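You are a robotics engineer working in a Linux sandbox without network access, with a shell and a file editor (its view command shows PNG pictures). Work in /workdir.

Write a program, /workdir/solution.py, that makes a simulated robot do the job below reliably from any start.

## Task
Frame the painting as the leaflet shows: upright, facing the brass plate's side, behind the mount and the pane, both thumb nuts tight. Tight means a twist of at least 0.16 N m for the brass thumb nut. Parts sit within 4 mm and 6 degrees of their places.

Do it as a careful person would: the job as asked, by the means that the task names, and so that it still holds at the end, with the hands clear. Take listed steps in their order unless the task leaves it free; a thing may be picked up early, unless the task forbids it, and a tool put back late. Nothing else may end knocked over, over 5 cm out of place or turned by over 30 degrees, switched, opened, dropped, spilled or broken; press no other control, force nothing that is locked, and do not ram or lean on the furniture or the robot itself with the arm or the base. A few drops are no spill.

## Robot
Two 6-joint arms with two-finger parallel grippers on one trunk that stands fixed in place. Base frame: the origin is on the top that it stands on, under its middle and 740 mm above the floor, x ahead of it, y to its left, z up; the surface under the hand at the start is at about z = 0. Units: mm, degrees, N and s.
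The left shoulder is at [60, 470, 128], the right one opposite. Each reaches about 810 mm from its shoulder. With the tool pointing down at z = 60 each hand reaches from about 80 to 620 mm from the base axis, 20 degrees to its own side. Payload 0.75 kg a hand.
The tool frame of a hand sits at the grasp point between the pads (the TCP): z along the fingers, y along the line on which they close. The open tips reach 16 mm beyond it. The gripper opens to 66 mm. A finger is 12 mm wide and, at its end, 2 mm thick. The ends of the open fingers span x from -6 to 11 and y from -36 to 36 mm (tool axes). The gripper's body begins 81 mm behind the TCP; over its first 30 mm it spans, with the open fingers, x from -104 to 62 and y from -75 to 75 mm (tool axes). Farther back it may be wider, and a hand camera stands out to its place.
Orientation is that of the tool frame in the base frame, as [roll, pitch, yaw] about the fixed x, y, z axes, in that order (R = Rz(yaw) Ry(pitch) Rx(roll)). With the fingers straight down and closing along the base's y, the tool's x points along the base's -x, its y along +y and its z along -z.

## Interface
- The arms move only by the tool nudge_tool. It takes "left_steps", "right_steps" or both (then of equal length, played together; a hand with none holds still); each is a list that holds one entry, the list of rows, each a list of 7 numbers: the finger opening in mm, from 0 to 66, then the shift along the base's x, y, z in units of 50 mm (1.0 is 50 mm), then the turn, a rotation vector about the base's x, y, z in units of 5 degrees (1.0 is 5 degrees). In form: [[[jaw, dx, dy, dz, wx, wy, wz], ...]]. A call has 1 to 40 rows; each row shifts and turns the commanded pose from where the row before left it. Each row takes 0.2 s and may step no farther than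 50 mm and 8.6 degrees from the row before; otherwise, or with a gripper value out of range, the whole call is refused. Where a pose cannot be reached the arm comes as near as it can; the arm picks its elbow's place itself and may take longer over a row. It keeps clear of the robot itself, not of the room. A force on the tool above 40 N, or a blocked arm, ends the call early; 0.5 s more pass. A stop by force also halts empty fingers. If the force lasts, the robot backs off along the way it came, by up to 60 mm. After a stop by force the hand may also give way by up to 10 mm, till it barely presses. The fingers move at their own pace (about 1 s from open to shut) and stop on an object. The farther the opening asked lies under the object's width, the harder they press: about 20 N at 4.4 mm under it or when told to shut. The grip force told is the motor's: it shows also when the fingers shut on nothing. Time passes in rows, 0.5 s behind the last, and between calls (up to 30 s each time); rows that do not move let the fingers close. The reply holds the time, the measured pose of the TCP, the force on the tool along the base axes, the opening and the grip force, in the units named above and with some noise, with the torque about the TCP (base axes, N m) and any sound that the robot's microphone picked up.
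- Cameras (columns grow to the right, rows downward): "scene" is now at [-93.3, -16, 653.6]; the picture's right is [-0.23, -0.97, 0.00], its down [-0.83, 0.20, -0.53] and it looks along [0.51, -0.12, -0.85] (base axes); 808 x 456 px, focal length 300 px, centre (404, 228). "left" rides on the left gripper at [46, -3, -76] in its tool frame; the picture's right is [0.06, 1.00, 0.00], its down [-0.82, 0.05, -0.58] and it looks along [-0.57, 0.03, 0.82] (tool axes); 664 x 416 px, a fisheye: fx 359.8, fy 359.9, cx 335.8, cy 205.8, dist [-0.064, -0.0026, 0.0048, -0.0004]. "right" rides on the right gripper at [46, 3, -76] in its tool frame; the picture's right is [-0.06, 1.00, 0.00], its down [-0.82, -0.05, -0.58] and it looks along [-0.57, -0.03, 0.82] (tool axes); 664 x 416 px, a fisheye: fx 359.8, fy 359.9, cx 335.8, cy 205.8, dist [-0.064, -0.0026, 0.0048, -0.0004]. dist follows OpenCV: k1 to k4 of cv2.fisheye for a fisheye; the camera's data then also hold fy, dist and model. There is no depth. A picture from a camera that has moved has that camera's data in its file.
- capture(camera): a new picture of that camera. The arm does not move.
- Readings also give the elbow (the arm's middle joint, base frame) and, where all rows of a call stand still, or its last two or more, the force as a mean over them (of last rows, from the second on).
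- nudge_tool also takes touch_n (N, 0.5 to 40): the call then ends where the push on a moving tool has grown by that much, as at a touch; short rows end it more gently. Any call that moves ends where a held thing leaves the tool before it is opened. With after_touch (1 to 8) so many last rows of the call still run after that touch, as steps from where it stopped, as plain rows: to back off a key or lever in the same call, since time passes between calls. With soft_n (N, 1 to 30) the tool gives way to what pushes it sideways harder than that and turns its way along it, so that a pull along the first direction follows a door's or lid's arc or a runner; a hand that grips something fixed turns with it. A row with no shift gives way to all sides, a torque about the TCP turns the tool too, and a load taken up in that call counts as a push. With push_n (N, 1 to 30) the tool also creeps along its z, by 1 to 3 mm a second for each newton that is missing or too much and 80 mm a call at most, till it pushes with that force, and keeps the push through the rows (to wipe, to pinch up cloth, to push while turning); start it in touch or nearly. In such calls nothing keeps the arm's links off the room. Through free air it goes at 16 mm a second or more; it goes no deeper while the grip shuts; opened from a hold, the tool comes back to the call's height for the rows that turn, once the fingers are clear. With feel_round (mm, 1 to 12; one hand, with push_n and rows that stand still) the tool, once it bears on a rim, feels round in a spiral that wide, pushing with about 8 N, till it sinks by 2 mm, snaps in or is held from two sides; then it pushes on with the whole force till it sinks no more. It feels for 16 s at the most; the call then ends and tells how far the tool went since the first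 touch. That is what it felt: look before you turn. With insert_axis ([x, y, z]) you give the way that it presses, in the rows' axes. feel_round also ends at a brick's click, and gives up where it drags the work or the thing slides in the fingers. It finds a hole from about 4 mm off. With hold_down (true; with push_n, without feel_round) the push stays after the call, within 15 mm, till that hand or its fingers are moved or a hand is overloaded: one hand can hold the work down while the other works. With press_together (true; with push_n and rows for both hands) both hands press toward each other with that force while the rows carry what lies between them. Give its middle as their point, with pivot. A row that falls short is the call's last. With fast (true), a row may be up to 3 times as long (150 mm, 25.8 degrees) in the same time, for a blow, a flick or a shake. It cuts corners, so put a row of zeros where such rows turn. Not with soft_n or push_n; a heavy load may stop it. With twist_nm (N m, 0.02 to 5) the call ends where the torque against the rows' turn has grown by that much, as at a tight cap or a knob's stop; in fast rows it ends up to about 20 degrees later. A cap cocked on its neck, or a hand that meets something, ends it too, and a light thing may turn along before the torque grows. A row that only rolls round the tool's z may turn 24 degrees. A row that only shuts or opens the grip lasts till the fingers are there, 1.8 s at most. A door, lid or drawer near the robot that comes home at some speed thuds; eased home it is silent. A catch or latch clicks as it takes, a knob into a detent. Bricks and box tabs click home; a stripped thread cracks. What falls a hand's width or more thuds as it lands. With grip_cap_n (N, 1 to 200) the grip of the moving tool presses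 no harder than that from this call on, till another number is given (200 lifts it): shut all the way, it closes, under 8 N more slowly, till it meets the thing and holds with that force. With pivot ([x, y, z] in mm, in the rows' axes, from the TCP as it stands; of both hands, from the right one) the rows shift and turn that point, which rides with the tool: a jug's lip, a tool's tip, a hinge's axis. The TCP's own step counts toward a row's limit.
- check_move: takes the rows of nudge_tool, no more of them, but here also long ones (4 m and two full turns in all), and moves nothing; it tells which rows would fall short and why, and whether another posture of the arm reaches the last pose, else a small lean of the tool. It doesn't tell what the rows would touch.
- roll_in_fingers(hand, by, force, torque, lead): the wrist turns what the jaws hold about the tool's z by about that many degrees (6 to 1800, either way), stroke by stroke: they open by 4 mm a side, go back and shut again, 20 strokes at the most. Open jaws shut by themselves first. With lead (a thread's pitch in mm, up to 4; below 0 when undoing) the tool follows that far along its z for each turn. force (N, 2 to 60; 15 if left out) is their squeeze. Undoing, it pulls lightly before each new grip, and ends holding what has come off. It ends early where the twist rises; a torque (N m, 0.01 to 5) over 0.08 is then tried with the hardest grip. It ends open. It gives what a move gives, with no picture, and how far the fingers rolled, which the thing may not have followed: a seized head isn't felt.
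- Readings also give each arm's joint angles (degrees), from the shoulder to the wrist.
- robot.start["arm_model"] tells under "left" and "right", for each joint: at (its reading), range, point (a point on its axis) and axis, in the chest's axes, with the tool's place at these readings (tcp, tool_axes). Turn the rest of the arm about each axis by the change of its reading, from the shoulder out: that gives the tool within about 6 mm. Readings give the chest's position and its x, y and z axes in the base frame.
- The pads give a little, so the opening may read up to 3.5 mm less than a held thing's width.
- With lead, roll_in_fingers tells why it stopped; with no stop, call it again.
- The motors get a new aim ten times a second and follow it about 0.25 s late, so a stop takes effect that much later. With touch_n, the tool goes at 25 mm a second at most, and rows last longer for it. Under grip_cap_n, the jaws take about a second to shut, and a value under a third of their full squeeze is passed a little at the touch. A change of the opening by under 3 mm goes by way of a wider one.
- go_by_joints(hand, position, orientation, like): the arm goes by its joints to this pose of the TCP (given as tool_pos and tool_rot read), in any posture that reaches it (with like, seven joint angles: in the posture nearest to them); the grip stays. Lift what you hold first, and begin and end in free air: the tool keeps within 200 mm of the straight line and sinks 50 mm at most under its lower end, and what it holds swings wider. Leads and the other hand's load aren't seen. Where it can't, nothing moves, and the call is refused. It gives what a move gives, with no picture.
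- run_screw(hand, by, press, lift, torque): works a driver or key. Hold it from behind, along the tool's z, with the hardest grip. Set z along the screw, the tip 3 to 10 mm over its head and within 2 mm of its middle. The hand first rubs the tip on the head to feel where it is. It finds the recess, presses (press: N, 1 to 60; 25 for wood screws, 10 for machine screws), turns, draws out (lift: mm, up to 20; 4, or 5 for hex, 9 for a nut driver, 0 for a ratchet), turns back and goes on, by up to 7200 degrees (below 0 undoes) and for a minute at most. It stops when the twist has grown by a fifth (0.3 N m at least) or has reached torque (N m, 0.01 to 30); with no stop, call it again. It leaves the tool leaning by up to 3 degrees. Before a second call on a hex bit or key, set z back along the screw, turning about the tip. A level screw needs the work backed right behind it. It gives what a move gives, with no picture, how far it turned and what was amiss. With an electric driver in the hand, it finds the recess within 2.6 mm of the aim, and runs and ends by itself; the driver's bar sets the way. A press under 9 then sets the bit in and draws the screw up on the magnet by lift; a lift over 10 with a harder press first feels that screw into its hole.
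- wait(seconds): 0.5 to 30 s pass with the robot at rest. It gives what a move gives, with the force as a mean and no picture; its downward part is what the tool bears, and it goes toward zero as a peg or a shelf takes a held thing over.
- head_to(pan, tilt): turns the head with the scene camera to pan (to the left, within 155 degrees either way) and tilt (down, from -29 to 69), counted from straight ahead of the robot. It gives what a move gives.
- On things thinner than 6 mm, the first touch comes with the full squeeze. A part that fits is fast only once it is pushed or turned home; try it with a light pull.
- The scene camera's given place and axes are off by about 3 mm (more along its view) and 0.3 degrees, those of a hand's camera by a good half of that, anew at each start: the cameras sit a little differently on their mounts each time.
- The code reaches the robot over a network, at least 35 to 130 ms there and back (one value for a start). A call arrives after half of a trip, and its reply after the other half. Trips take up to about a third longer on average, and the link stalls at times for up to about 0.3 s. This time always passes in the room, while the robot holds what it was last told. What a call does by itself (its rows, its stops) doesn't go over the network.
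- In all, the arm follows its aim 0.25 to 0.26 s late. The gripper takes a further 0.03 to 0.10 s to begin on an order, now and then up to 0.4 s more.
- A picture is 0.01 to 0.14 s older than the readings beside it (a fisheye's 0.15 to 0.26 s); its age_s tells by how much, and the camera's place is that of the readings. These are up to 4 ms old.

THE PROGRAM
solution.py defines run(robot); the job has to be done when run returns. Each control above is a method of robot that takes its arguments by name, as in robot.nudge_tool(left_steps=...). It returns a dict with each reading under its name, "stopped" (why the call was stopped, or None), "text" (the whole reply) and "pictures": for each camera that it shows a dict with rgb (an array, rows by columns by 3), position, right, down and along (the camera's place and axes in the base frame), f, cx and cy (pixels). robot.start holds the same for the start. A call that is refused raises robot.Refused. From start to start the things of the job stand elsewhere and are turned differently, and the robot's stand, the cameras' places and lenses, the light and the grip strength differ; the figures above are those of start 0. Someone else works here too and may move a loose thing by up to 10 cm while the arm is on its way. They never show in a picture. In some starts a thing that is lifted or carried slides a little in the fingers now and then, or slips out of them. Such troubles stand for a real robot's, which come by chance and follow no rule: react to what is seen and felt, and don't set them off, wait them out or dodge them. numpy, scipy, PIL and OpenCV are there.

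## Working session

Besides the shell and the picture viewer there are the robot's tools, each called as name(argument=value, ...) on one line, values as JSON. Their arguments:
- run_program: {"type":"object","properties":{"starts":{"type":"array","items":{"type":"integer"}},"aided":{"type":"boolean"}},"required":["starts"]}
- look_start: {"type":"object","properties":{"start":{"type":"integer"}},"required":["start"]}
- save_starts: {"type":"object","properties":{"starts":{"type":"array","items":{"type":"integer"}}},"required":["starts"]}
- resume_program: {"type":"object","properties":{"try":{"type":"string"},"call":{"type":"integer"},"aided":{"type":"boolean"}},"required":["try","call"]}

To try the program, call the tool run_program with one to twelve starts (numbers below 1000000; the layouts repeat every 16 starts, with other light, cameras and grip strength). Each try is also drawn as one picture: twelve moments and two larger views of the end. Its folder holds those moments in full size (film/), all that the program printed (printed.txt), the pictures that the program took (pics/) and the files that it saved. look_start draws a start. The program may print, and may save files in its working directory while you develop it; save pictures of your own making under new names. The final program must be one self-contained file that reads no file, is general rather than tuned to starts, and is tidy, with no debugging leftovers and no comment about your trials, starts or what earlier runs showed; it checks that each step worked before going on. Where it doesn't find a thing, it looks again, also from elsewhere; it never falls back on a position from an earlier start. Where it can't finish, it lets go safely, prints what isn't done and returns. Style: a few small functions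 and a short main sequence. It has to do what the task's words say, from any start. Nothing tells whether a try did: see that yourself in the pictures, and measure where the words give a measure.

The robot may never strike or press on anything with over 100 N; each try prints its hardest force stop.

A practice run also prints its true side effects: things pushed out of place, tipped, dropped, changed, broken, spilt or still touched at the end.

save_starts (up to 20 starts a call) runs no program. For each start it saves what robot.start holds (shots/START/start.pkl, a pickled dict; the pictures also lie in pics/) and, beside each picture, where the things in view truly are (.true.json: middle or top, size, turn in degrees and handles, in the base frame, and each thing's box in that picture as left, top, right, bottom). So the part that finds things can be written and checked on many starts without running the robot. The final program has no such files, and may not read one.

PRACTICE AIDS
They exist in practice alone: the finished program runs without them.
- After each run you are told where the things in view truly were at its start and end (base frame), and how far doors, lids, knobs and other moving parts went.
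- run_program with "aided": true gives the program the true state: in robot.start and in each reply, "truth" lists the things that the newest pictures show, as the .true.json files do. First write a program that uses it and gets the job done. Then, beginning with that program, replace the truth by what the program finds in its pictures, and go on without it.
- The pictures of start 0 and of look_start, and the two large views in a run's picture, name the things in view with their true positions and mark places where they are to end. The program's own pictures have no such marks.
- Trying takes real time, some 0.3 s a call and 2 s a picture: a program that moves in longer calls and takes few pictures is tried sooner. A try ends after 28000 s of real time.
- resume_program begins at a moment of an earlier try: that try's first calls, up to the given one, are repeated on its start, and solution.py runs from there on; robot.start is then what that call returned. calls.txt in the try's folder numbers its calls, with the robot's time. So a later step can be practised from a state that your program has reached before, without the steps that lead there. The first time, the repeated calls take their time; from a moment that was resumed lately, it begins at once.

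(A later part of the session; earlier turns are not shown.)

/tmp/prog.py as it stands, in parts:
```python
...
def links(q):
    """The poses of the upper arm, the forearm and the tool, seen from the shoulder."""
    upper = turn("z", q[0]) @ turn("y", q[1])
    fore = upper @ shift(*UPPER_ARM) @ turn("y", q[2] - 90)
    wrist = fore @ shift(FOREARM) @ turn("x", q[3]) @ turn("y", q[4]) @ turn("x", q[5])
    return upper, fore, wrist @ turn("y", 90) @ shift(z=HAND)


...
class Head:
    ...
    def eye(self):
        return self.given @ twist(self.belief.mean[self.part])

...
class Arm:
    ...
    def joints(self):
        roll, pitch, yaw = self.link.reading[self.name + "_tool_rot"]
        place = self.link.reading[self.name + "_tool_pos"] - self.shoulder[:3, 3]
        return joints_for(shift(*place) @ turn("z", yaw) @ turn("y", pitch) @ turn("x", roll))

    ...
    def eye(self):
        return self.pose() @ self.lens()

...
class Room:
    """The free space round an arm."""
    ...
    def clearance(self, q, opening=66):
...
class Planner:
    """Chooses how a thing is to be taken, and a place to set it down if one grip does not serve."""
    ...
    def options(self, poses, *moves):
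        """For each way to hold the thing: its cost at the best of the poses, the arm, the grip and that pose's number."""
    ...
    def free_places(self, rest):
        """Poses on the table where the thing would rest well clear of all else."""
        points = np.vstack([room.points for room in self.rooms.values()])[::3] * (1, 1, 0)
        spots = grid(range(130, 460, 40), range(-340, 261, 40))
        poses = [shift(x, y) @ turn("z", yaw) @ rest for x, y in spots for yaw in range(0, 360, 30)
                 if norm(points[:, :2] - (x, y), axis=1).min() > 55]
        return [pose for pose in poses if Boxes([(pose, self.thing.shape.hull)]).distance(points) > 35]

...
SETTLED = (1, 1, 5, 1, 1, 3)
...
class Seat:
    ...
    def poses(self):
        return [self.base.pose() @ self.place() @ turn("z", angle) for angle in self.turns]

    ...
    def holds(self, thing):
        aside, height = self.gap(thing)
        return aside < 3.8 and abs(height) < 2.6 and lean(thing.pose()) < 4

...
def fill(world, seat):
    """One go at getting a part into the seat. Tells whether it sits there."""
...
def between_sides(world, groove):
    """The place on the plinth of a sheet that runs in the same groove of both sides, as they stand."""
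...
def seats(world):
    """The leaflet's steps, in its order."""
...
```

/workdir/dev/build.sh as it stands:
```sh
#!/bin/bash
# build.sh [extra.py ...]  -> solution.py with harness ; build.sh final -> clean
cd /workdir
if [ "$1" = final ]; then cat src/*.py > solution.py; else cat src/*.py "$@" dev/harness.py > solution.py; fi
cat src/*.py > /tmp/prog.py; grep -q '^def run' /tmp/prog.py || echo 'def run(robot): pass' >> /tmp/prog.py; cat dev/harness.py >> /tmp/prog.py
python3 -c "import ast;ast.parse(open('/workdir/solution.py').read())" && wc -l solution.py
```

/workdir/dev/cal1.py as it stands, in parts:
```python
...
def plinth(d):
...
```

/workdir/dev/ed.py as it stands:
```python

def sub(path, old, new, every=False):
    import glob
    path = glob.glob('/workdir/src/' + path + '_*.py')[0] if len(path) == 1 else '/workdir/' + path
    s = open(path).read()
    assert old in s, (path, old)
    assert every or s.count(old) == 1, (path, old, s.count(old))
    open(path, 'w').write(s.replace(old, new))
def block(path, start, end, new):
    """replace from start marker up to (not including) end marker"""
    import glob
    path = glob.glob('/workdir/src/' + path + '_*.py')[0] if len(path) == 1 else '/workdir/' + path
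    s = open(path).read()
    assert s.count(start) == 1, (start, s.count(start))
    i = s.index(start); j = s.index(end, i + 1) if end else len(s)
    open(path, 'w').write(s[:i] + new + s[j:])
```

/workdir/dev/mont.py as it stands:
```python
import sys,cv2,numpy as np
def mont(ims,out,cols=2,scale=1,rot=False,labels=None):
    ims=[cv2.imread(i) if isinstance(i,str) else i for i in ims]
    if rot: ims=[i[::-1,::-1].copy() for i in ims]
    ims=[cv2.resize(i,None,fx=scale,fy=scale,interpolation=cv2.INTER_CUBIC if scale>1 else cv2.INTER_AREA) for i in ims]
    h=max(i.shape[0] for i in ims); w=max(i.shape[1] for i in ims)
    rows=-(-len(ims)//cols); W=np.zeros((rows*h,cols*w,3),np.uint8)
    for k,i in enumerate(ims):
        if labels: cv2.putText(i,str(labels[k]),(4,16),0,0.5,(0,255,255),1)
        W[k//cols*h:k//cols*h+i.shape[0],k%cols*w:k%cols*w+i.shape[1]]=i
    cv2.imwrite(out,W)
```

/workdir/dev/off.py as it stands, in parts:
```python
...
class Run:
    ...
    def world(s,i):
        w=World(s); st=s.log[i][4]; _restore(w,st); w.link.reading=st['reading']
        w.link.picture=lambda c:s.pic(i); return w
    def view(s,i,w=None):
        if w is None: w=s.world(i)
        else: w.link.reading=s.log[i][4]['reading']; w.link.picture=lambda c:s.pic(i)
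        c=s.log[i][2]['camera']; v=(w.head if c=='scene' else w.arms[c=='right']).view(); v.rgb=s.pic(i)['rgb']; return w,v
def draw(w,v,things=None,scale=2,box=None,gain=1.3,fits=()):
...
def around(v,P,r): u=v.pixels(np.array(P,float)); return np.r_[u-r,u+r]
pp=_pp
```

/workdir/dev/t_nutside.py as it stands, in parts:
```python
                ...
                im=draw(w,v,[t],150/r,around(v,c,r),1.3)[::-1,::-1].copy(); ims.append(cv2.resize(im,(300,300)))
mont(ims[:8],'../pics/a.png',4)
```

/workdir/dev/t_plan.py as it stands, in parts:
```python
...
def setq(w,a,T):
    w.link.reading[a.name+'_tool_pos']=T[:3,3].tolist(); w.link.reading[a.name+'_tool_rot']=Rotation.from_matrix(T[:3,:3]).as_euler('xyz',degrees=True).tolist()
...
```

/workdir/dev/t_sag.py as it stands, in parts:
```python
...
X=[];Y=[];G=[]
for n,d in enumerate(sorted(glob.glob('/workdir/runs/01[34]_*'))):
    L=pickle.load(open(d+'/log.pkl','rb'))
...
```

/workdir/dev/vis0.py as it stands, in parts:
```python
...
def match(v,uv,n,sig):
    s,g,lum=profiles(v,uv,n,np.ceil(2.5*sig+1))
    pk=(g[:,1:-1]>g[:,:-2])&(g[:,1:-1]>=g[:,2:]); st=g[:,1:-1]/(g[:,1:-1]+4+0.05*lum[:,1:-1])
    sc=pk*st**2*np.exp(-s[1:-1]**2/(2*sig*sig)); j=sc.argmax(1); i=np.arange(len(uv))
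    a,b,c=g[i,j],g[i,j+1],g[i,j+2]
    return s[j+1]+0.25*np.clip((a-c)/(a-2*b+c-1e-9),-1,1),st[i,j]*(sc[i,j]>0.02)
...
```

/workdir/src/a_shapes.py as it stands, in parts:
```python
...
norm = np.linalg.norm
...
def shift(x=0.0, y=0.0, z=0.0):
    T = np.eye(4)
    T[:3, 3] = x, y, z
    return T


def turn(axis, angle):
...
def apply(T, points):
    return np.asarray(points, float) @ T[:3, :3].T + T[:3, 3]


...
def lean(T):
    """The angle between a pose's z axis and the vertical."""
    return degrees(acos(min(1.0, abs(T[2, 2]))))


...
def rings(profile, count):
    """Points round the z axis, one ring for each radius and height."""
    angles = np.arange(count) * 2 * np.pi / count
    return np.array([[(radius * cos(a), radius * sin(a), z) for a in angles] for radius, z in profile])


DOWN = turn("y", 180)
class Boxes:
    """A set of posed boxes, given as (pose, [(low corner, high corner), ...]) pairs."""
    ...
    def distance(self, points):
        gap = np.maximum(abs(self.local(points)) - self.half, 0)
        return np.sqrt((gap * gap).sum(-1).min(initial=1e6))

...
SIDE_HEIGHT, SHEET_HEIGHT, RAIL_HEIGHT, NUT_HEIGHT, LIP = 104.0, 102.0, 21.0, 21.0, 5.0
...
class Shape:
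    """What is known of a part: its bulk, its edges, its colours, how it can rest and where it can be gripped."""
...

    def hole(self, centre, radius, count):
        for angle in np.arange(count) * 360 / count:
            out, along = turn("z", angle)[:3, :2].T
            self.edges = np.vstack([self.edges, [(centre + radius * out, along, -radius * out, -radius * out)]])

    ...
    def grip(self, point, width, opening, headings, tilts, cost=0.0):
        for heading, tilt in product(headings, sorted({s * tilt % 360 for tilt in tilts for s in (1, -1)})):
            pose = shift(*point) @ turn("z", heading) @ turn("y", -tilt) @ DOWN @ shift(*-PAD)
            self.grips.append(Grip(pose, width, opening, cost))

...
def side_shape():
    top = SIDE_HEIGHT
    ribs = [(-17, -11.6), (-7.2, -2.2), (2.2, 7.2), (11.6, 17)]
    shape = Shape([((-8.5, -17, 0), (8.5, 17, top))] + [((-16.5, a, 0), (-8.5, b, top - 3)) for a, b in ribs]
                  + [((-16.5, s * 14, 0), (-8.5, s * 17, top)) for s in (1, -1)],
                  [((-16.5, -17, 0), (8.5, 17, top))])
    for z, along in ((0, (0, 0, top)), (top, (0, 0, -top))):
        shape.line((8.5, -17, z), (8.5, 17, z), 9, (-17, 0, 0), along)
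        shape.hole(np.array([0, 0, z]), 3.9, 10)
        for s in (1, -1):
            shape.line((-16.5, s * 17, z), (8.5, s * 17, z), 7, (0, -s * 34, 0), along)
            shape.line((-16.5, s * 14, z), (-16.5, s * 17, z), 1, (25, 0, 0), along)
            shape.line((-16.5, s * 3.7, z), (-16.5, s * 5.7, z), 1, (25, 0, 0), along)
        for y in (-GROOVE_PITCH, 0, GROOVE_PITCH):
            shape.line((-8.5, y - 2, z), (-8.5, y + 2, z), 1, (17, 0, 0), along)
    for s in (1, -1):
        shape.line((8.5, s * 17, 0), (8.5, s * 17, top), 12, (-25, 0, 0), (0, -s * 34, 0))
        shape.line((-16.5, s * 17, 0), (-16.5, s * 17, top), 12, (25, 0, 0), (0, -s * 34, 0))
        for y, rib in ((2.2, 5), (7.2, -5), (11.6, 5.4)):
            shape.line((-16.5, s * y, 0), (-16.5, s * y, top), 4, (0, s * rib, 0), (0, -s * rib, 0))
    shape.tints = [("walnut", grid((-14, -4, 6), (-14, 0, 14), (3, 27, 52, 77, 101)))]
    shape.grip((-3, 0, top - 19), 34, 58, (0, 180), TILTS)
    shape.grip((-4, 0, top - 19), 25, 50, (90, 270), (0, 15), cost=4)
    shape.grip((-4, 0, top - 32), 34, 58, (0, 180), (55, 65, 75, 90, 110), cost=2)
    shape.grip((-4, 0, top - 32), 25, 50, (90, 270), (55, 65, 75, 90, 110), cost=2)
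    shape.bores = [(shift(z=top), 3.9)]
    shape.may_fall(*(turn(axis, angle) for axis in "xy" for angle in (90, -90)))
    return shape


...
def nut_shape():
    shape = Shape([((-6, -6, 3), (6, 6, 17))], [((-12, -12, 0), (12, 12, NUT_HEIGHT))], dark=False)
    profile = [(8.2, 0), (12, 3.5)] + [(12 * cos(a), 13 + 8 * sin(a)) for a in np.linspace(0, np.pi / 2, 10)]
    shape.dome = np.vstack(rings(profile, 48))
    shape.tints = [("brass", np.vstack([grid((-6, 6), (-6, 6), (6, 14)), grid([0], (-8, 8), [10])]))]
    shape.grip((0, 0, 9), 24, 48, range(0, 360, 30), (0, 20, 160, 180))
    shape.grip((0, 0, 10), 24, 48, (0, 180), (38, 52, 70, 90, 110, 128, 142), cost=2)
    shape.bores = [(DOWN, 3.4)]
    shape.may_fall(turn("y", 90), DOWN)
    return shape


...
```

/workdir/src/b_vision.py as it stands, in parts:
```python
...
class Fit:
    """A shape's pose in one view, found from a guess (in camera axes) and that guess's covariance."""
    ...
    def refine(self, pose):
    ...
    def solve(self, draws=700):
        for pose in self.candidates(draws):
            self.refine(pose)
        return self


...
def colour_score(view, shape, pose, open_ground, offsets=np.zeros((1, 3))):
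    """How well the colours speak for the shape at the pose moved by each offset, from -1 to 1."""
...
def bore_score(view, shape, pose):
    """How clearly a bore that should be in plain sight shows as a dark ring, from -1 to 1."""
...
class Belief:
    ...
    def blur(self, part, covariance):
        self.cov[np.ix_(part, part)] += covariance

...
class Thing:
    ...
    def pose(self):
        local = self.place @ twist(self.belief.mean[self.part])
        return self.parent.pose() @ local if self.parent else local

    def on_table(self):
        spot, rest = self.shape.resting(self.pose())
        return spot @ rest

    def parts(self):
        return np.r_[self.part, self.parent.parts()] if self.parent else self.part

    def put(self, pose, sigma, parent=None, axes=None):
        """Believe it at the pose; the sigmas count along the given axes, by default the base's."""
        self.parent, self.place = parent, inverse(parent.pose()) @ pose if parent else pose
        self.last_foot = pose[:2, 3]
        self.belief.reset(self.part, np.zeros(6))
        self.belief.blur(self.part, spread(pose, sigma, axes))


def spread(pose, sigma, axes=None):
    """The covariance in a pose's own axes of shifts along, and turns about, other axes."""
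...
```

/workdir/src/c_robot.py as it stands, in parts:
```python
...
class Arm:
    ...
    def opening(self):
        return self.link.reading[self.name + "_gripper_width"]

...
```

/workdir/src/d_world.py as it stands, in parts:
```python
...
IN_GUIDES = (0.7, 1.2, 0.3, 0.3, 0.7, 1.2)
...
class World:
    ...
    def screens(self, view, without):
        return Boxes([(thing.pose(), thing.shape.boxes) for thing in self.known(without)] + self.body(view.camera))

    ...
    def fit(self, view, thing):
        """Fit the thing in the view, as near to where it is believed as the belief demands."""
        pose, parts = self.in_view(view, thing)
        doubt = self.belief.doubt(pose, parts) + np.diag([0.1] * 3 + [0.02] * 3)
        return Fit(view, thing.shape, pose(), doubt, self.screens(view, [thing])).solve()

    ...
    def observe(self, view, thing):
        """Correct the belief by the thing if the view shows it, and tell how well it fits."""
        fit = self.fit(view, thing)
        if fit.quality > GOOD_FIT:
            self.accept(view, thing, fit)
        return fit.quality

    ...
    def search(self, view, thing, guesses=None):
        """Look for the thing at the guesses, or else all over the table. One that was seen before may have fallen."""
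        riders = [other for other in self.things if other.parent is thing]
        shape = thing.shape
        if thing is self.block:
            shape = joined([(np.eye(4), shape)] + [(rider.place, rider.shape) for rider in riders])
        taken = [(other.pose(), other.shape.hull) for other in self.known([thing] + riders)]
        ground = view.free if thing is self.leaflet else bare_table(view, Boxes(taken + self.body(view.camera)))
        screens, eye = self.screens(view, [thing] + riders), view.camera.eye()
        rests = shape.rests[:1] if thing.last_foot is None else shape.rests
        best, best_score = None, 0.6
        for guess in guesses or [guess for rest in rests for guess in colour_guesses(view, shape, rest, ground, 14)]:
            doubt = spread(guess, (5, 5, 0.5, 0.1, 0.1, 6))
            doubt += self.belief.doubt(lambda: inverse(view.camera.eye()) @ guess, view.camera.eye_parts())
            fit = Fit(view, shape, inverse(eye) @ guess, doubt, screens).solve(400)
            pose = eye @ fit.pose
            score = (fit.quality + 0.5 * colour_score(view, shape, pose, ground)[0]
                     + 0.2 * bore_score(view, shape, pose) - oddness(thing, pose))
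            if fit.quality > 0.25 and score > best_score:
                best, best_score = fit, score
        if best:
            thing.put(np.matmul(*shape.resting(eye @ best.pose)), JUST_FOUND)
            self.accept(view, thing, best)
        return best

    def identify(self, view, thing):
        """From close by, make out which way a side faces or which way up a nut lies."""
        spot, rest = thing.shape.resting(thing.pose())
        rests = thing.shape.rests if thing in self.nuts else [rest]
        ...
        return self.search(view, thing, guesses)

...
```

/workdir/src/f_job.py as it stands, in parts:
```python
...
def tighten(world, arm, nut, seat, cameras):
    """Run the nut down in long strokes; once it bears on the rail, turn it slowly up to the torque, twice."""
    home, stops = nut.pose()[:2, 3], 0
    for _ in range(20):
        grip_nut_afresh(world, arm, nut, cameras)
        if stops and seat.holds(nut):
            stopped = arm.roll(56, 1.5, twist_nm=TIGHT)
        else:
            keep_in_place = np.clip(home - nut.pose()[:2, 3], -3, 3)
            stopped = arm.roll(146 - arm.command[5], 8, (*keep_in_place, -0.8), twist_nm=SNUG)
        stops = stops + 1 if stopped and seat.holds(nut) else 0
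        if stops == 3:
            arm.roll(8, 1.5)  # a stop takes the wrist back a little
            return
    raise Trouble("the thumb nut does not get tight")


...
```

```bash
cd /workdir/dev && cat > t_ident.py <<'E'
from off import *
import re
for d in sorted(glob.glob('/workdir/runs/'+sys.argv[1])):
    name=d.split('/')[-1]; R=Run(name); out=[]
    for l in open(d+'/trace.txt'):
        m=re.match(r'(\d+) +\> pick +\w+ (side|thumb nut)(\d+)',l)
        if not m: continue
        c=[i for i in R.caps if i>int(m[1])]
        if not c or R.log[c[0]][2]['camera']=='scene': continue
        w,v=R.view(c[0]); t=w.things[int(m[3])]
        if not t.known or t.parent: continue
        t.last_foot=t.pose()[:2,3]
        T=min([x for x in R.log[c[0]][3]['truth'] if x['name'].split()[-1]==t.name.split()[-1]],key=lambda x:norm(x['centre'][:2]-t.pose()[:2,3]),default=None)
        S=[]; old=prog.bore_score
        prog.bore_score=lambda *a:(S.append(old(*a)),S[-1])[1]
        f=w.identify(v,t); how=''
        if not f: f=w.search(v,t); how='*'
        prog.bore_score=old
        if not f or T is None: out.append(f'{c[0]}:none'); continue
        P=t.pose(); yaw=degrees(atan2(P[1,0],P[0,0])); tilt=degrees(acos(np.clip(P[2,2],-1,1)))
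        bad=abs(tilt-T['tilt'])>20 or (m[2]=='side' and abs((yaw-T['yaw']+180)%360-180)>8)
        out.append('%s%s%.2f/%.1f%s'%(m[2][0],how,f.quality,bore_score(v,t.shape,P),' BAD%d'%c[0] if bad else ''))
    print(name,*out,flush=True)
E
(python3 t_ident.py '01[23]_*' & python3 t_ident.py '014_*'; wait) | cut -c1-200
```

```text
014_start13 s0.61/1.0 s0.60/1.0
012_start16 s0.80/1.0 s0.47/1.0 t0.63/0.0 t0.68/0.0 t0.64/0.0
014_start15 s0.60/1.0 s0.72/1.0 t0.65/0.0 t0.59/0.0 t0.68/0.0
012_start17 s0.76/1.0 s0.58/1.0 t0.68/0.0 t0.68/0.0 t0.64/0.0 t0.69/0.0 t0.61/0.0 t0.69/0.0 t0.70/0.0
012_start18 s0.74/1.0 s0.74/1.0 t0.62/0.0
014_start19 s0.64/1.0 s0.75/1.0 t0.63/0.0 t0.84/0.0 t0.85/0.0 BAD352 t0.84/0.0 BAD381 t0.83/0.0 BAD410 t0.83/0.0 BAD439 t0.83/0.0 BAD468 t0.84/0.0 BAD497 t0.84/0.0 BAD526
012_start20 s0.71/1.0 s0.67/1.0 s0.68/1.0 t0.65/0.0 t0.58/0.0 t0.70/0.0
014_start21 s0.69/1.0 s0.70/1.0 t0.53/0.0 t0.64/0.0 t0.65/0.0 t0.66/0.0
012_start24 s0.66/1.0 s0.63/1.0 t0.55/0.0 t0.84/0.0 t0.73/0.0
014_start23 s0.74/1.0 s0.63/1.0 t0.68/0.0 t0.75/0.0 t0.54/0.0 t0.72/0.0
012_start26 s0.71/1.0 s0.72/1.0 t0.69/0.0 t0.59/0.0 t0.82/0.0 t0.72/0.0
014_start25 s0.69/1.0 s0.72/1.0 t0.67/0.0 t0.78/0.0 t0.62/0.0
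014_start28 s0.65/1.0 s0.77/1.0 t0.71/0.0 t0.68/0.0 t0.72/0.0
012_start27 s0.70/1.0 s0.68/1.0 t0.60/0.0 t*0.66/0.0 t0.58/0.0 t0.77/0.0
012_start29 s0.65/1.0 s0.68/1.0 t0.73/0.0 t0.80/0.0 t0.73/0.0
013_start17 s0.76/1.0 s0.60/1.0 t0.62/0.0 t0.64/0.0 t0.80/0.0 t0.70/0.0
014_start30 s0.60/1.0 s0.58/1.0 s0.65/1.0 s0.63/1.0 s0.69/1.0 s0.67/1.0 t0.72/0.0 t0.73/0.0 BAD296 t0.45/1.0 t0.52/1.0 t0.46/1.0 t0.52/0.0 BAD654 t0.48/1.0 t0.64/1.0
013_start18 s0.75/1.0 s0.73/1.0 t0.63/0.0 t0.76/0.0 t0.72/0.0
014_start31 s0.64/1.0 s0.67/1.0 t0.70/0.0 t0.76/0.0 t0.57/0.0
013_start26 s0.68/1.0 s0.77/1.0 t0.77/0.0 t0.66/0.0 t0.69/0.0 t0.69/0.0
014_start33 s0.77/1.0 s0.62/1.0 s0.59/1.0 t0.72/0.0 t0.71/0.0 t0.69/0.0 t0.62/0.0
013_start32 s0.72/1.0 s0.61/1.0 s0.57/1.0 t0.75/0.0 t0.66/0.0 t0.69/0.0
014_start34 s0.68/1.0 s0.76/1.0 t0.70/0.0 t0.67/0.0 t0.66/0.0
013_start38 s0.70/1.0 s0.65/1.0 t0.67/0.0 t0.68/0.0 t0.54/0.0
014_start36 s0.76/1.0 s0.70/1.0 s0.68/1.0 t0.71/0.0 t0.76/0.0 t0.74/0.0 t0.73/0.0
013_start45 s0.65/1.0 s0.74/1.0 t0.61/0.0 t0.70/0.0 t0.74/0.0
```

```bash
cd /workdir/dev && cat > t_x.py <<'E'
from off import *
import re
for d in sorted(glob.glob('/workdir/runs/01[34]_*')):
    name=d.split('/')[-1]; R=Run(name); out=[]
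    for l in open(d+'/trace.txt'):
        m=re.match(r'(\d+) +\> holds.*(pane|painting|mount)(\d+)',l)
        if not m: continue
        for i in (int(m[1])-1,int(m[1])):
            w,v=R.view(i); t=w.things[int(m[3])]
            w.observe(v,w.plinth)
            for s in w.sides: w.observe(v,s)
            q=w.observe(v,t); col=colour_score(v,t.shape,t.pose(),v.free)[0]
            ghosts=[]
            for k,g in enumerate(w.sheets):
                if g.parent is w.block:
                    old=g.parent,g.place; g.put(w.plinth.pose()@between_sides(w,1-k),IN_GUIDES,w.plinth); w.belief.blur(g.part,spread(g.pose(),SETTLED)); ghosts.append(w.fit(v,g).quality); g.parent,g.place=old; break
            out.append('%s %.2f c%.1f'%(m[2][:4],q,col)+''.join(' g%.2f'%g for g in ghosts)+' |')
    print(name[4:],*out)
for name,i,k,foot in (('014_start13',49,7,None),('014_start19',327,10,None),('014_start30',294,9,None)):
    R=Run(name); w,v=R.view(i); t=[t for t in w.things if not t.known][0]
    w0=R.world([c for c in R.caps if c<i-5][-1]); t.last_foot=w0.things[w.things.index(t)].pose()[:2,3]
    t0=time.time(); f=w.search(v,t); print(name,f and (f.quality,pp(t.pose())),t.last_foot,time.time()-t0,[(x['centre'],x['yaw'],x['tilt']) for x in R.log[i][3]['truth'] if x['tilt']>20])
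E
python3 t_x.py | cut -c1-220
```

```text
start17 pain 0.81 c0.6 g0.53 | pain 0.61 c-0.5 g0.32 | moun 0.59 c-0.8 g0.25 | moun 0.64 c0.6 g0.00 | pane 0.62 c0.8 | pane 0.30 c0.8 |
start18 pain 0.73 c0.6 g0.53 | pain 0.65 c0.1 g0.51 | moun 0.81 c-0.6 g0.25 | moun 0.66 c0.4 g0.38 | pane 0.67 c0.8 | pane 0.41 c0.8 |
start26 pain 0.79 c0.3 g0.50 | pain 0.50 c-0.7 g0.31 | moun 0.75 c-0.7 g0.32 | moun 0.57 c0.6 g0.50 | pane 0.61 c1.0 | pane 0.49 c0.8 |
start32 pain 0.77 c0.6 g0.44 | pain 0.75 c-0.3 g0.31 | moun 0.75 c-0.7 g0.28 | moun 0.53 c0.6 g0.41 | pane 0.71 c0.6 | pane 0.40 c0.8 |
start38 pain 0.72 c0.6 g0.59 | pain 0.61 c-0.7 g0.36 | moun 0.73 c-0.5 g0.26 | moun 0.75 c0.4 g0.00 | pane 0.63 c0.7 | pane 0.39 c0.8 |
start45 pain 0.70 c0.7 g0.60 | pain 0.79 c-0.6 g0.24 | moun 0.67 c-0.8 g0.26 | moun 0.73 c0.6 g0.37 | pane 0.54 c1.0 | pane 0.39 c0.8 |
start13
start15 pain 0.82 c0.7 g0.44 | pain 0.71 c-0.4 g0.40 | moun 0.75 c-0.2 g0.36 | moun 0.68 c0.5 g0.36 | pane 0.69 c1.0 | pane 0.43 c0.8 |
start19 pain 0.80 c0.6 g0.51 | pain 0.65 c-0.4 g0.27 | moun 0.80 c-0.3 g0.32 | moun 0.56 c0.6 g0.31 | pane 0.64 c0.8 | pane 0.37 c0.7 |
start21 pain 0.80 c0.3 g0.45 | pain 0.51 c-0.7 g0.36 | moun 0.72 c-0.5 g0.25 | moun 0.63 c0.6 g0.41 | pane 0.67 c1.0 | pane 0.44 c0.8 |
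start23 pain 0.77 c0.6 g0.43 | pain 0.53 c-0.7 g0.34 | moun 0.65 c-0.6 g0.23 | moun 0.50 c0.6 g0.39 | pane 0.64 c0.7 | pane 0.34 c0.8 |
start25 pain 0.80 c0.7 g0.49 | pain 0.51 c-0.5 g0.45 | moun 0.70 c-0.3 g0.28 | moun 0.62 c0.4 g0.24 | pane 0.59 c1.0 | pane 0.26 c0.8 |
start28 pain 0.79 c0.7 g0.56 | pain 0.66 c-0.4 g0.36 | moun 0.81 c-0.3 g0.30 | moun 0.65 c0.5 g0.38 | pane 0.65 c0.9 | pane 0.27 c0.8 |
start30 pain 0.79 c0.7 g0.51 | pain 0.79 c-0.3 g0.49 | moun 0.70 c-0.4 g0.42 | moun 0.64 c0.5 g0.35 | pane 0.61 c0.9 | pane 0.37 c0.8 |
start31 pain 0.80 c0.6 g0.55 | pain 0.39 c-0.5 g0.40 | moun 0.77 c-0.3 g0.27 | moun 0.69 c0.4 g0.34 | pane 0.64 c0.9 | pane 0.31 c0.8 |
start33 pain 0.77 c0.6 g0.58 | pain 0.73 c-0.5 g0.26 | moun 0.75 c-0.7 g0.28 | moun 0.74 c0.6 g0.34 | pane 0.62 c0.7 | pane 0.28 c0.7 |
start34 pain 0.78 c0.6 g0.51 | pain 0.73 c-0.3 g0.41 | moun 0.73 c-0.6 g0.31 | moun 0.68 c0.3 g0.36 | pane 0.68 c0.8 | pane 0.41 c0.8 |
start36 pain 0.76 c0.6 g0.36 | pain 0.53 c-0.7 g0.37 | moun 0.69 c-0.7 g0.27 | moun 0.67 c0.6 g0.55 | pane 0.60 c1.0 | pane 0.45 c0.8 |
014_start13 (np.float64(0.9215194910260714), '[119.8 -243.3 17.0 | -90.0 0.0 112.9]') [ 119.9  -243.32] 4.273205518722534 [([79.0, -268.0, 17.0], 113.0, 90)]
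014_start19 None [ 190.91 -398.04] 0.05757761001586914 [([-45.0, 79.0, 11.0], -105.0, 180)]
014_start30 (np.float64(0.8370182314805839), '[334.2 -427.0 12.0 | 100.4 90.0 -34.8]') [ 334.08 -426.94] 0.5450541973114014 [([332.0, -434.0, 11.0], 5.0, 180)]
```

```bash
cd /workdir/dev && cat > t_nutfit.py <<'E'
from off import *
import re
V=[]
def add(R,i,k,flip=False):
    w,v=R.view(i); t=w.things[k]
    if not t.known: return
    if flip:
        P=t.pose(); t.put(shift(*P[:2,3])@t.shape.rests[2],(3,3,.3,.1,.1,1))
    else: w.belief.blur(t.part,np.diag([2,2,.2,0,0,0]))
    f=w.fit(v,t)
    if f.quality>.35 and f.share>.9: V.append((v,f.pose,w.screens(v,[t]),flip,np.diag([.5,.5,.5,.02,.02,.02])))
for name in ('013_start17','013_start18','013_start26','013_start38','013_start32','013_start45'):
    R=Run(name)
    for i in R.caps[-2:]:
        for k in (9,10): add(R,i,k)
    for l in open(R.dir+'/trace.txt'):
        m=re.match(r'(\d+) +\> pick +\w+ thumb nut(\d+)',l)
        if m: c=[i for i in R.caps if i>int(m[1])]; add(R,c[1],int(m[2]))
R=Run('014_start30')
for i in (296,298,389,391,477,479,562,564,654): 
    if i in R.caps: add(R,i,9,True)
print(len(V),sum(x[3] for x in V))
def mk(p):
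    r0,z1,R,z2,rf,H,e=p; s=nut_shape()
    s.dome=np.vstack(rings([(r0,0),(R,z1)]+[(rf+(R-rf)*cos(a)**e,z2+(H-z2)*sin(a)**e) for a in np.linspace(0,np.pi/2-1e-6,10)],48)); return s
def ev(p):
    s=mk(p); q=[]
    for v,P,sc,fl,C in V:
        f=Fit(v,s,P,C,sc); f.refine(P); q.append(f.quality)
    q=np.array(q); fl=np.array([x[3] for x in V]); return (q[fl].mean()+2*q[~fl].mean())/3,q[fl].mean(),q[~fl].mean()
p=np.array([9.7,2.2,11.8,14,2,21,1.]); print(ev([8.2,3.5,12,13,0,21,1])); best=ev(p); print(best)
for it,sc in enumerate((1,1,.5,.5)):
    for j,st in enumerate((.6,.6,.15,1,1.5,.5,.15)):
        for s in (1,-1):
            while True:
                q=p.copy(); q[j]+=s*st*sc; e=ev(q)
                if e[0]>best[0]: p,best=q,e
                else: break
    print(p,best,flush=True)
E
time python3 t_nutfit.py
```

```text
35 7
(np.float64(0.6381202023046589), np.float64(0.5483146273549231), np.float64(0.6830229897795269))
(np.float64(0.6057348950800906), np.float64(0.5315715115066818), np.float64(0.6428165868667951))
[ 8.5  4.  11.8 14.   0.5 21.   1. ] (np.float64(0.6624860573875836), np.float64(0.6107694135011836), np.float64(0.6883443793307835))
[ 7.3  4.  11.8 14.   0.5 21.   1. ] (np.float64(0.6660114115692557), np.float64(0.6107694135011836), np.float64(0.6936324106032917))
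[ 7.3  4.  11.8 14.   0.5 21.   1. ] (np.float64(0.6660114115692557), np.float64(0.6107694135011836), np.float64(0.6936324106032917))
[ 7.3  4.  11.8 14.   0.5 21.   1. ] (np.float64(0.6660114115692557), np.float64(0.6107694135011836), np.float64(0.6936324106032917))
real	0m25.165s
user	0m23.941s
sys	0m1.169s
```

```bash
cd /workdir/dev && grep -n "capture" ../runs/014_start30/trace.txt | awk -F'[: ]' '$2>370 && $2<400 {printf "%s%s ", $2, substr($4,1,1)}'; cat > t_x.py <<'E'
from off import *
R=Run('014_start30'); ims=[]
for i in [296,298,305,309,310]+[c for c in R.caps if 388<c<400 and R.log[c][2]['camera']!='scene'][:2]+[654]:
    w,v=R.view(i); t=w.things[9]
    P=t.pose(); t.put(P@t.shape.rests[2],(2,2,1,.1,.1,1),t.parent); w.observe(v,t)
    c=apply(t.pose(),(0,0,10)); d=norm(c-v.camera.eye()[:3,3]); r=int(18*360/d)
    ims.append(cv2.resize(draw(w,v,[t],165/r,around(v,c,r),1.4)[::-1,::-1].copy(),(330,330))); print(i,bore_score(v,t.shape,t.pose()),w.fit(v,t).quality,colour_score(v,t.shape,t.pose(),v.free))
mont(ims,'../pics/a.png',4)
E
python3 t_x.py
```

```text
372l 373r 376r 377s 379r 380s 387s 390r 392r 296 1.0 0.687314114690809 [0.99]
298 1.0 0.62732196529358 [1.]
305 1.0 0.6085322751039555 [0.79]
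309 1.0 0.6234751166762328 [0.54]
310 1.0 0.6367133745918069 [0.76]
390 1.0 0.4395500969197434 [0.92]
392 1.0 0.5783816652590279 [0.8]
654 1.0 0.4993297125072634 [0.97]
```

View /workdir/pics/a.png

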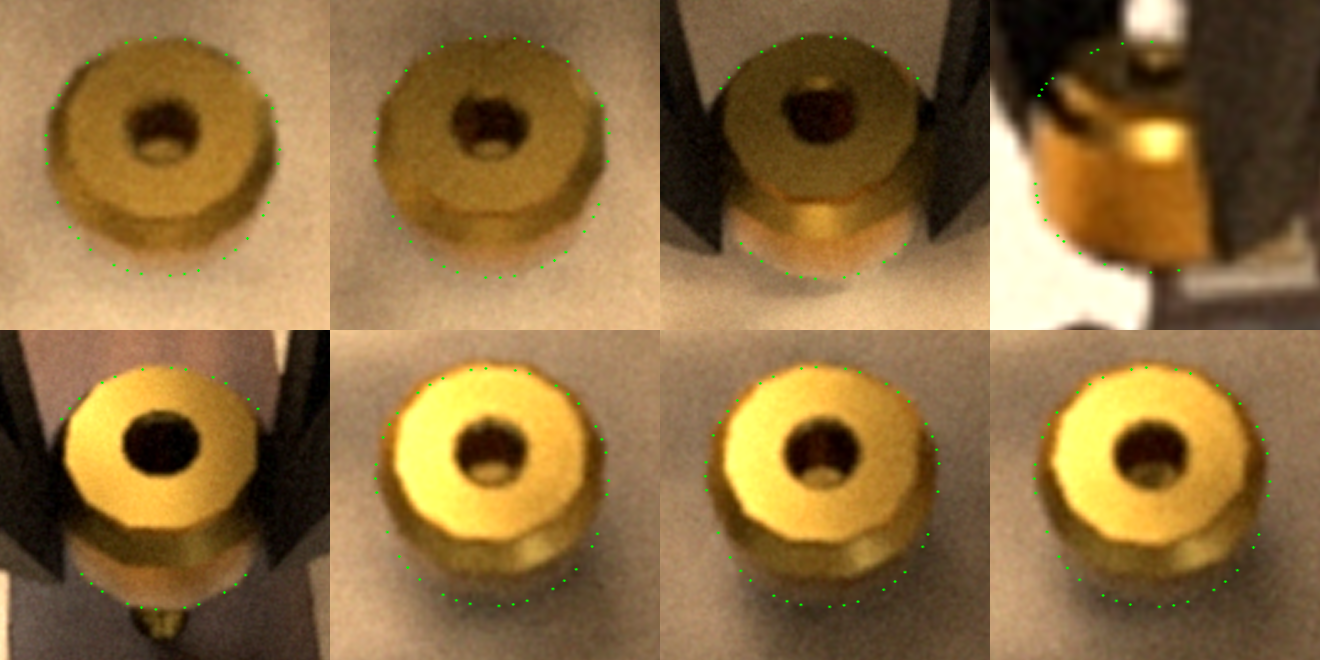

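```bash
cd /workdir/dev && python3 - <<'E'
from ed import *
sub('a','''Shape([((-6, -6, 3), (6, 6, 17))], [((-12, -12, 0), (12, 12, NUT_HEIGHT))], dark=False)
''','''Shape([((-6, -6, 3), (6, 6, 17)), ((-11, -11, 0), (11, 11, 1))],
                  [((-12, -12, 0), (12, 12, NUT_HEIGHT))], dark=False)
    shape.hole(np.zeros(3), 3.7, 14)
    shape.hole(np.zeros(3), 9.6, 18)
''')
sub('a','(DOWN, 3.4)','(DOWN, 3.7)')
sub('a','def hole(','def circle('); sub('a','shape.hole(','shape.circle(',True)
sub('d','0.2 * bore_score','0.3 * bore_score')
E
./build.sh; (python3 t_ident.py '01[23]_*' & python3 t_ident.py '014_*'; wait) | grep "BAD\|none\|_start30\|_start19" | cut -c1-250
cat > t_fall.py <<'E'
from t_plan import *
import traceback
rng=np.random.default_rng(int(sys.argv[1]))
for it in range(int(sys.argv[2])):
    n=rng.integers(16); w=mk(n); S=seats(w); nut=it%2; out=[]; t0=time.time(); W=[0]
    if nut:
        for s,p in zip(S[:6],w.sides+w.sheets+[w.rail]): p.put(s.poses()[0],np.ones(6),w.plinth)
    k=rng.integers(2); parts=w.nuts if nut else w.sides; j=rng.integers(2); seat=S[6*nut+j]; t=parts[k]
    parts[1-k].put(S[6*nut+1-j].poses()[0],np.ones(6),w.plinth)
    for _ in range(50):
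        rest=t.shape.rests[rng.integers(1,len(t.shape.rests))]; a=rng.uniform(0,360); P=turn('z',a)@rest
        d=turn('z',rng.uniform(0,360))[:2,0]*40 if nut else P[:2,2]*rng.uniform(55,85)
        P=shift(*t.pose()[:2,3]+d)@P
        if Boxes([(P,t.shape.hull)]).distance(Room(w,w.arms[0],[t]).points)>6: break
    t.put(P,np.ones(6)); head='%d %s %s'%(n,t.name,pp(P))
    def call(control,**k):
        for a in w.arms:
            if a.name+'_steps' in k:
                rows=np.array(k[a.name+'_steps'][0]); assert norm(rows[:,1:4],axis=1).max()<=1 and norm(rows[:,4:],axis=1).max()*5<=(8.6 if rows[:,1:4].any() else 24),rows
                setq(w,a,a.shoulder@links(a.command)[2]); w.link.reading[a.name+'_gripper_width']=a.jaw or W[0]
        return dict(w.link.reading,stopped='torque' if 'twist_nm' in k else None)
    w.link.call=call; w.look=lambda *a,**k:[0]; w.track=w.confirm=w.search=w.observe=w.survey=lambda *a:True; w.plinth_seen=True
    for a in w.arms: a.lag=lambda q,d:np.zeros(6); a.command=a.joints()
    op=prog.pick
    def pk(world,arm,thing,grip,r): W[0]=grip.width; out.append('%s%.0f'%(arm.name[0],lean(thing.pose()@grip.pose))); return op(world,arm,thing,grip,r)
    od=prog.put_down
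    def pd(world,thing,place): out.append('>%.0f(%.0f,%.0f,%.0f)'%(lean(place@thing.grip.pose),*place[:2,3],place[2,2])); return od(world,thing,place)
    prog.pick=pk; prog.put_down=pd; seat.holds=lambda t:True
    for _ in range(7):
        try:
            if fill(w,seat): out.append('OK'); break
        except Trouble as e: out.append('!'+str(e)[4:24]+str([f.name for f in traceback.extract_tb(e.__traceback__)][3:]))
    prog.pick=op; prog.put_down=od
    print(head,*out,'%.0fs'%(time.time()-t0),flush=True)
E
(python3 t_fall.py 1 12 & python3 t_fall.py 2 12; wait) | cut -c1-260
```

```text
1887 solution.py
014_start19 s0.64/1.0 s0.75/1.0 t0.63/0.0 t0.84/0.0 t0.70/1.0 t0.84/0.0 BAD381 t0.65/1.0 t0.67/1.0 t0.65/1.0 t0.84/0.0 BAD497 t0.84/0.0 BAD526
012_start26 s0.71/1.0 s0.72/1.0 t0.69/0.0 t0.47/1.0 BAD343 t0.82/0.0 t0.72/0.0
014_start30 s0.60/1.0 s0.58/1.0 s0.65/1.0 s0.63/1.0 s0.69/1.0 s0.67/1.0 t0.72/0.0 t0.54/1.0 t0.64/1.0 t0.58/1.0 t0.64/1.0 t0.65/1.0 t0.71/1.0 t0.59/1.0
7 side [207.3 -91.2 16.5 | 51.9 -90.0 0.0] r25 >65(133,-22,1) l0 OK 8s
3 thumb nut [162.4 -290.1 12.0 | 62.0 90.0 0.0] r52 >38(210,-180,1) r0 >0(130,-20,1) l0 OK 17s
10 side [150.9 -148.4 17.0 | 90.0 0.0 -88.7] r35 >55(128,-63,1) l20 OK 8s
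13 side [146.0 -134.3 17.0 | -90.0 0.0 -66.9] !rm can bring the sid[] !rm can bring the sid[] !rm can bring the sid[] !rm can bring the sid[] !rm can bring the sid[] !rm can bring the sid[] !rm can bring the sid[] 50s
13 thumb nut [246.7 -347.5 21.0 | 180.0 0.0 -70.8] r38 >52(280,-180,0) !rm can bring the thu[] !rm can bring the thu[] !rm can bring the thu[] !rm can bring the thu[] !rm can bring the thu[] !rm can bring the thu[] 57s
15 side [223.1 -199.1 17.0 | -90.0 0.0 73.2] r35 >55(253,-178,1) r0 OK 8s
5 thumb nut [368.6 -300.4 21.0 | -180.0 0.0 -112.4] r38 >52(335,-149,0) !rm can bring the thu[] !rm can bring the thu[] !rm can bring the thu[] !rm can bring the thu[] !rm can bring the thu[] !rm can bring the thu[] 62s
8 side [87.8 -152.9 8.5 | 157.6 90.0 0.0] r54 >36(248,-177,1) r0 OK 8s
11 thumb nut [312.2 -388.7 21.0 | 180.0 0.0 -27.8] r52 >38(259,-225,0) r38 >52(410,-300,1) r0 >0(130,-20,1) l0 OK 22s
14 side [175.5 -226.3 8.5 | -141.0 90.0 0.0] r25 >65(128,-137,1) l20 OK 8s
0 thumb nut [416.2 -459.8 12.0 | -174.7 90.0 0.0] !rm can bring the thu[] !rm can bring the thu[] !rm can bring the thu[] !rm can bring the thu[] !rm can bring the thu[] !rm can bring the thu[] !rm can bring the thu[] 62s
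11 side [288.0 -268.5 8.5 | 165.2 90.0 0.0] r15 >75(410,-296,1) r10 OK 7s
5 thumb nut [341.4 -216.5 21.0 | 180.0 0.0 140.8] r38 >52(335,-149,0) !rm can bring the thu[] !rm can bring the thu[] !rm can bring the thu[] !rm can bring the thu[] !rm can bring the thu[] !rm can bring the thu[] 58s
15 side [219.8 -226.2 17.0 | 90.0 0.0 -41.6] r25 >65(128,-263,1) r28 OK 8s
11 thumb nut [368.9 -332.4 21.0 | 180.0 0.0 5.8] r38 >52(401,-295,0) !rm can bring the thu[] !rm can bring the thu[] !rm can bring the thu[] !rm can bring the thu[] !rm can bring the thu[] !rm can bring the thu[] 57s
6 side [138.9 -89.8 17.0 | -90.0 0.0 -169.7] r35 >55(213,-138,1) r20 OK 7s
0 thumb nut [125.3 -222.7 12.0 | 53.1 90.0 0.0] r38 >52(410,-220,1) r0 OK 9s
10 side [167.1 -162.5 17.0 | -90.0 0.0 -176.6] r35 >55(293,-98,1) r20 OK 7s
13 thumb nut [229.3 -530.0 12.0 | 64.9 90.0 0.0] r38 >52(290,-180,1) r0 >0(130,20,1) l0 OK 16s
7 thumb nut [310.2 -421.2 21.0 | 180.0 0.0 -33.6] r38 >52(335,-149,0) !rm can bring the thu[] !rm can bring the thu[] !rm can bring the thu[] !rm can bring the thu[] !rm can bring the thu[] !rm can bring the thu[] 60s
12 side [268.5 -222.0 17.0 | -90.0 0.0 -61.4] r25 >65(213,-178,1) r10 OK 7s
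9 thumb nut [178.4 -328.9 21.0 | 180.0 0.0 8.2] !rm can bring the thu[] !rm can bring the thu[] !rm can bring the thu[] !rm can bring the thu[] !rm can bring the thu[] !rm can bring the thu[] !rm can bring the thu[] 38s
5 side [194.8 -88.2 8.5 | 107.3 90.0 0.0] r25 >65(127,-98,1) r0 >0(170,-64,1) l20 OK 12s
0 thumb nut [212.3 -222.5 12.0 | -138.6 90.0 0.0] r38 >52(410,-220,1) r0 >0(130,-20,1) l0 OK 17s<sys>:0: UserWarning: Gimbal lock detected. Setting third angle to zero since it is not possible to uniquely determine all angles.
<sys>:0: UserWarning: Gimbal lock detected. Setting third angle to zero since it is not possible to uniquely determine all angles.
```

```bash
cd /workdir/dev && cat > t_x.py <<'E'
from t_plan import *
def case(n,nut,x,y,rpy):
    w=mk(n); S=seats(w)
    if nut:
        for s,p in zip(S[:6],w.sides+w.sheets+[w.rail]): p.put(s.poses()[0],np.ones(6),w.plinth)
    parts=w.nuts if nut else w.sides
    t=min(parts,key=lambda p:norm(p.pose()[:2,3]-(x,y)))
    P=shift(x,y); P[:3,:3]=Rotation.from_euler('xyz',rpy,degrees=True).as_matrix(); t.put(P,np.ones(6)); t.put(t.on_table(),np.ones(6))
    [p for p in parts if p is not t][0].put(S[6*nut].poses()[0],np.ones(6),w.plinth)
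    pl=Planner(w,t); f=lambda o,ps:[(round(c,1),a.name[0],int(lean(ps[k]@g.pose)),int(degrees(acos(-g.pose[2,2])))) for c,a,g,k in o][:10]
    print('takes',f(pl.options([t.pose()]),[t.pose()]))
    for r in t.shape.rests[:2]:
        ps=pl.free_places(r)[::5]; print(len(ps),'gives',f([o for o in pl.options(ps) if o[2].cost==2],ps))
    for a,g in pl.ways:
        T=t.pose()@g.pose
        if a.name=='right' and g.cost==2 and T[2,2]<-.5 and abs(T[2,1])<.1: q=a.solve(T); print('   ',int(degrees(acos(-g.pose[2,2]))),q.round(),round(pl.rooms[a].clearance(q,g.opening)))
case(13,1,280,-180,(0,90,0)); case(13,0,146,-134.3,(-90,0,-66.9)); case(9,1,178.4,-328.9,(180,0,8.2))
R=Run('012_start26'); w,v=R.view(343); t=min(w.nuts,key=lambda t:norm(t.pose()[:2,3]-v.camera.eye()[:2,3])); t.last_foot=t.pose()[:2,3]; c=apply(t.pose(),(0,0,10)); w.identify(v,t)
ims=[draw(w,v,[t],3,around(v,c,55),1.3)]
R=Run('014_start19'); w,v=R.view(381); t=min(w.nuts,key=lambda t:norm(t.pose()[:2,3]-v.camera.eye()[:2,3])); t.last_foot=t.pose()[:2,3]; c=apply(t.pose(),(0,0,10)); t.put(t.pose()@t.shape.rests[2],(5,5,.3,.1,.1,1)); print(w.observe(v,t),bore_score(v,t.shape,t.pose()),colour_score(v,t.shape,t.pose(),v.free))
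ims+=[draw(w,v,[t],3,around(v,c,55),1)]
mont(ims,'../pics/a.png',2)
E
python3 t_x.py 2>&1 | sed 's/np.float64//g'
```

```text
takes [((1.8), 'r', 0, 90), ((1.8), 'r', 0, 90), ((2.2), 'r', 20, 70), ((2.3), 'r', 19, 110), ((2.3), 'r', 19, 109), ((2.3), 'r', 20, 69), ((2.9), 'r', 37, 127), ((2.9), 'r', 38, 128), ((2.9), 'r', 38, 51), ((3.4), 'r', 52, 142)]
192 gives [((3.5), 'r', 37, 37), ((3.5), 'r', 37, 37), ((3.5), 'r', 38, 38), ((3.5), 'l', 38, 38), ((3.5), 'l', 38, 38), ((3.5), 'r', 38, 38), ((3.5), 'l', 37, 37), ((3.5), 'l', 37, 37), ((4.0), 'l', 52, 52), ((4.0), 'l', 52, 52)]
192 gives [((1.8), 'r', 0, 90), ((1.8), 'l', 0, 90), ((1.8), 'r', 0, 90), ((1.8), 'l', 0, 90), ((2.2), 'r', 20, 70), ((2.2), 'r', 19, 109), ((2.2), 'r', 19, 110), ((2.2), 'r', 20, 69), ((2.2), 'l', 19, 109), ((2.2), 'l', 20, 69)]
    38 [ 36.  42.  83.  28. 100.  29.] -17
    52 [39. 34. 91. 23. 87. 31.] 0
    70 [ 44.  24. 101.  14.  70.  37.] 10
    90 [ 51.  15. 113.  -0.  53.  51.] 13
    110 [ 61.  10. 123. -27.  41.  81.] 10
    128 [ 70.  11. 129. -60.  42. 117.] 9
    142 [ 77.  16. 132. -78.  52. 140.] 9
    142 [ 78.  17. 133. -78.  52. -39.] -17
    127 [ 71.  12. 130. -60.  42. -61.] 9
    109 [ 62.  10. 123. -28.  40. -98.] 10
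    90 [  52.   14.  114.   -0.   52. -128.] 12
    69 [  44.   23.  102.   15.   70. -143.] 10
    51 [  39.   33.   92.   23.   87. -149.] 9
    37 [  36.   41.   84.   28.  100. -150.] 0
takes []
134 gives [((2.4), 'r', 55, 55), ((2.4), 'r', 55, 55), ((2.4), 'r', 55, 55), ((2.4), 'l', 55, 55), ((2.4), 'r', 55, 55), ((2.4), 'l', 55, 55), ((2.4), 'r', 54, 54), ((2.4), 'r', 54, 54), ((2.4), 'l', 54, 54), ((2.4), 'r', 54, 54)]
84 gives [((1.4), 'l', 0, 90), ((1.5), 'r', 0, 90), ((1.5), 'r', 0, 90), ((1.5), 'l', 0, 90), ((1.6), 'r', 14, 75), ((1.6), 'r', 14, 75), ((1.6), 'l', 14, 75), ((1.6), 'l', 14, 75), ((1.7), 'r', 19, 109), ((1.7), 'l', 19, 109)]
    55 [58. 37. 81. 19. 91. 30.] 0
    65 [60. 31. 89. 15. 81. 32.] 0
    75 [62. 26. 96. 10. 71. 35.] 0
    90 [ 67.  18. 106.  -0.  56.  44.] 0
    110 [ 76.  12. 118. -25.  40.  70.] 1
    109 [  76.   12.  119.  -25.   40. -108.] 1
    90 [  68.   18.  107.   -0.   55. -135.] 0
    75 [  63.   25.   97.   10.   70. -144.] 0
    64 [  60.   30.   90.   15.   81. -148.] 0
    54 [  58.   36.   83.   19.   91. -150.] 0
takes [((0.9), 'r', 0, 180), ((0.9), 'r', 0, 180), ((0.9), 'r', 0, 180), ((0.9), 'r', 0, 180), ((0.9), 'r', 0, 180), ((0.9), 'r', 0, 180), ((0.9), 'r', 0, 180), ((0.9), 'r', 0, 180), ((0.9), 'r', 0, 180), ((0.9), 'r', 0, 180)]
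161 gives [((3.5), 'l', 38, 38), ((3.5), 'r', 37, 37), ((3.5), 'l', 37, 37), ((3.5), 'l', 38, 38), ((3.5), 'l', 37, 37), ((3.5), 'r', 37, 37), ((3.5), 'r', 38, 38), ((3.5), 'r', 38, 38), ((4.0), 'l', 52, 52), ((4.0), 'l', 52, 52)]
161 gives [((1.8), 'l', 0, 90), ((1.8), 'r', 0, 90), ((1.8), 'r', 0, 90), ((1.8), 'l', 0, 90), ((2.2), 'r', 19, 109), ((2.2), 'r', 20, 70), ((2.2), 'l', 20, 69), ((2.2), 'r', 20, 69), ((2.2), 'l', 20, 70), ((2.2), 'r', 19, 110)]
    128 [112.  -1. 167. -67.  56. -16.] -85
    142 [ 95. -16. 166. -59.  46. -44.] -75
    142 [  33.    9.  133.   16.   74. -164.] 8
    127 [  30.   19.  127.   17.   84. -168.] 8
    128 [ 30.  21. 126.  17.  84.  12.] -18
    142 [ 33.  11. 132.  15.  73.  15.] 8
    142 [ 93. -18. 166. -59.  46. 132.] -61
    127 [110.  -3. 167. -67.  57. 161.] -79
0.6433186781567949 1.0 [-0.61]
```

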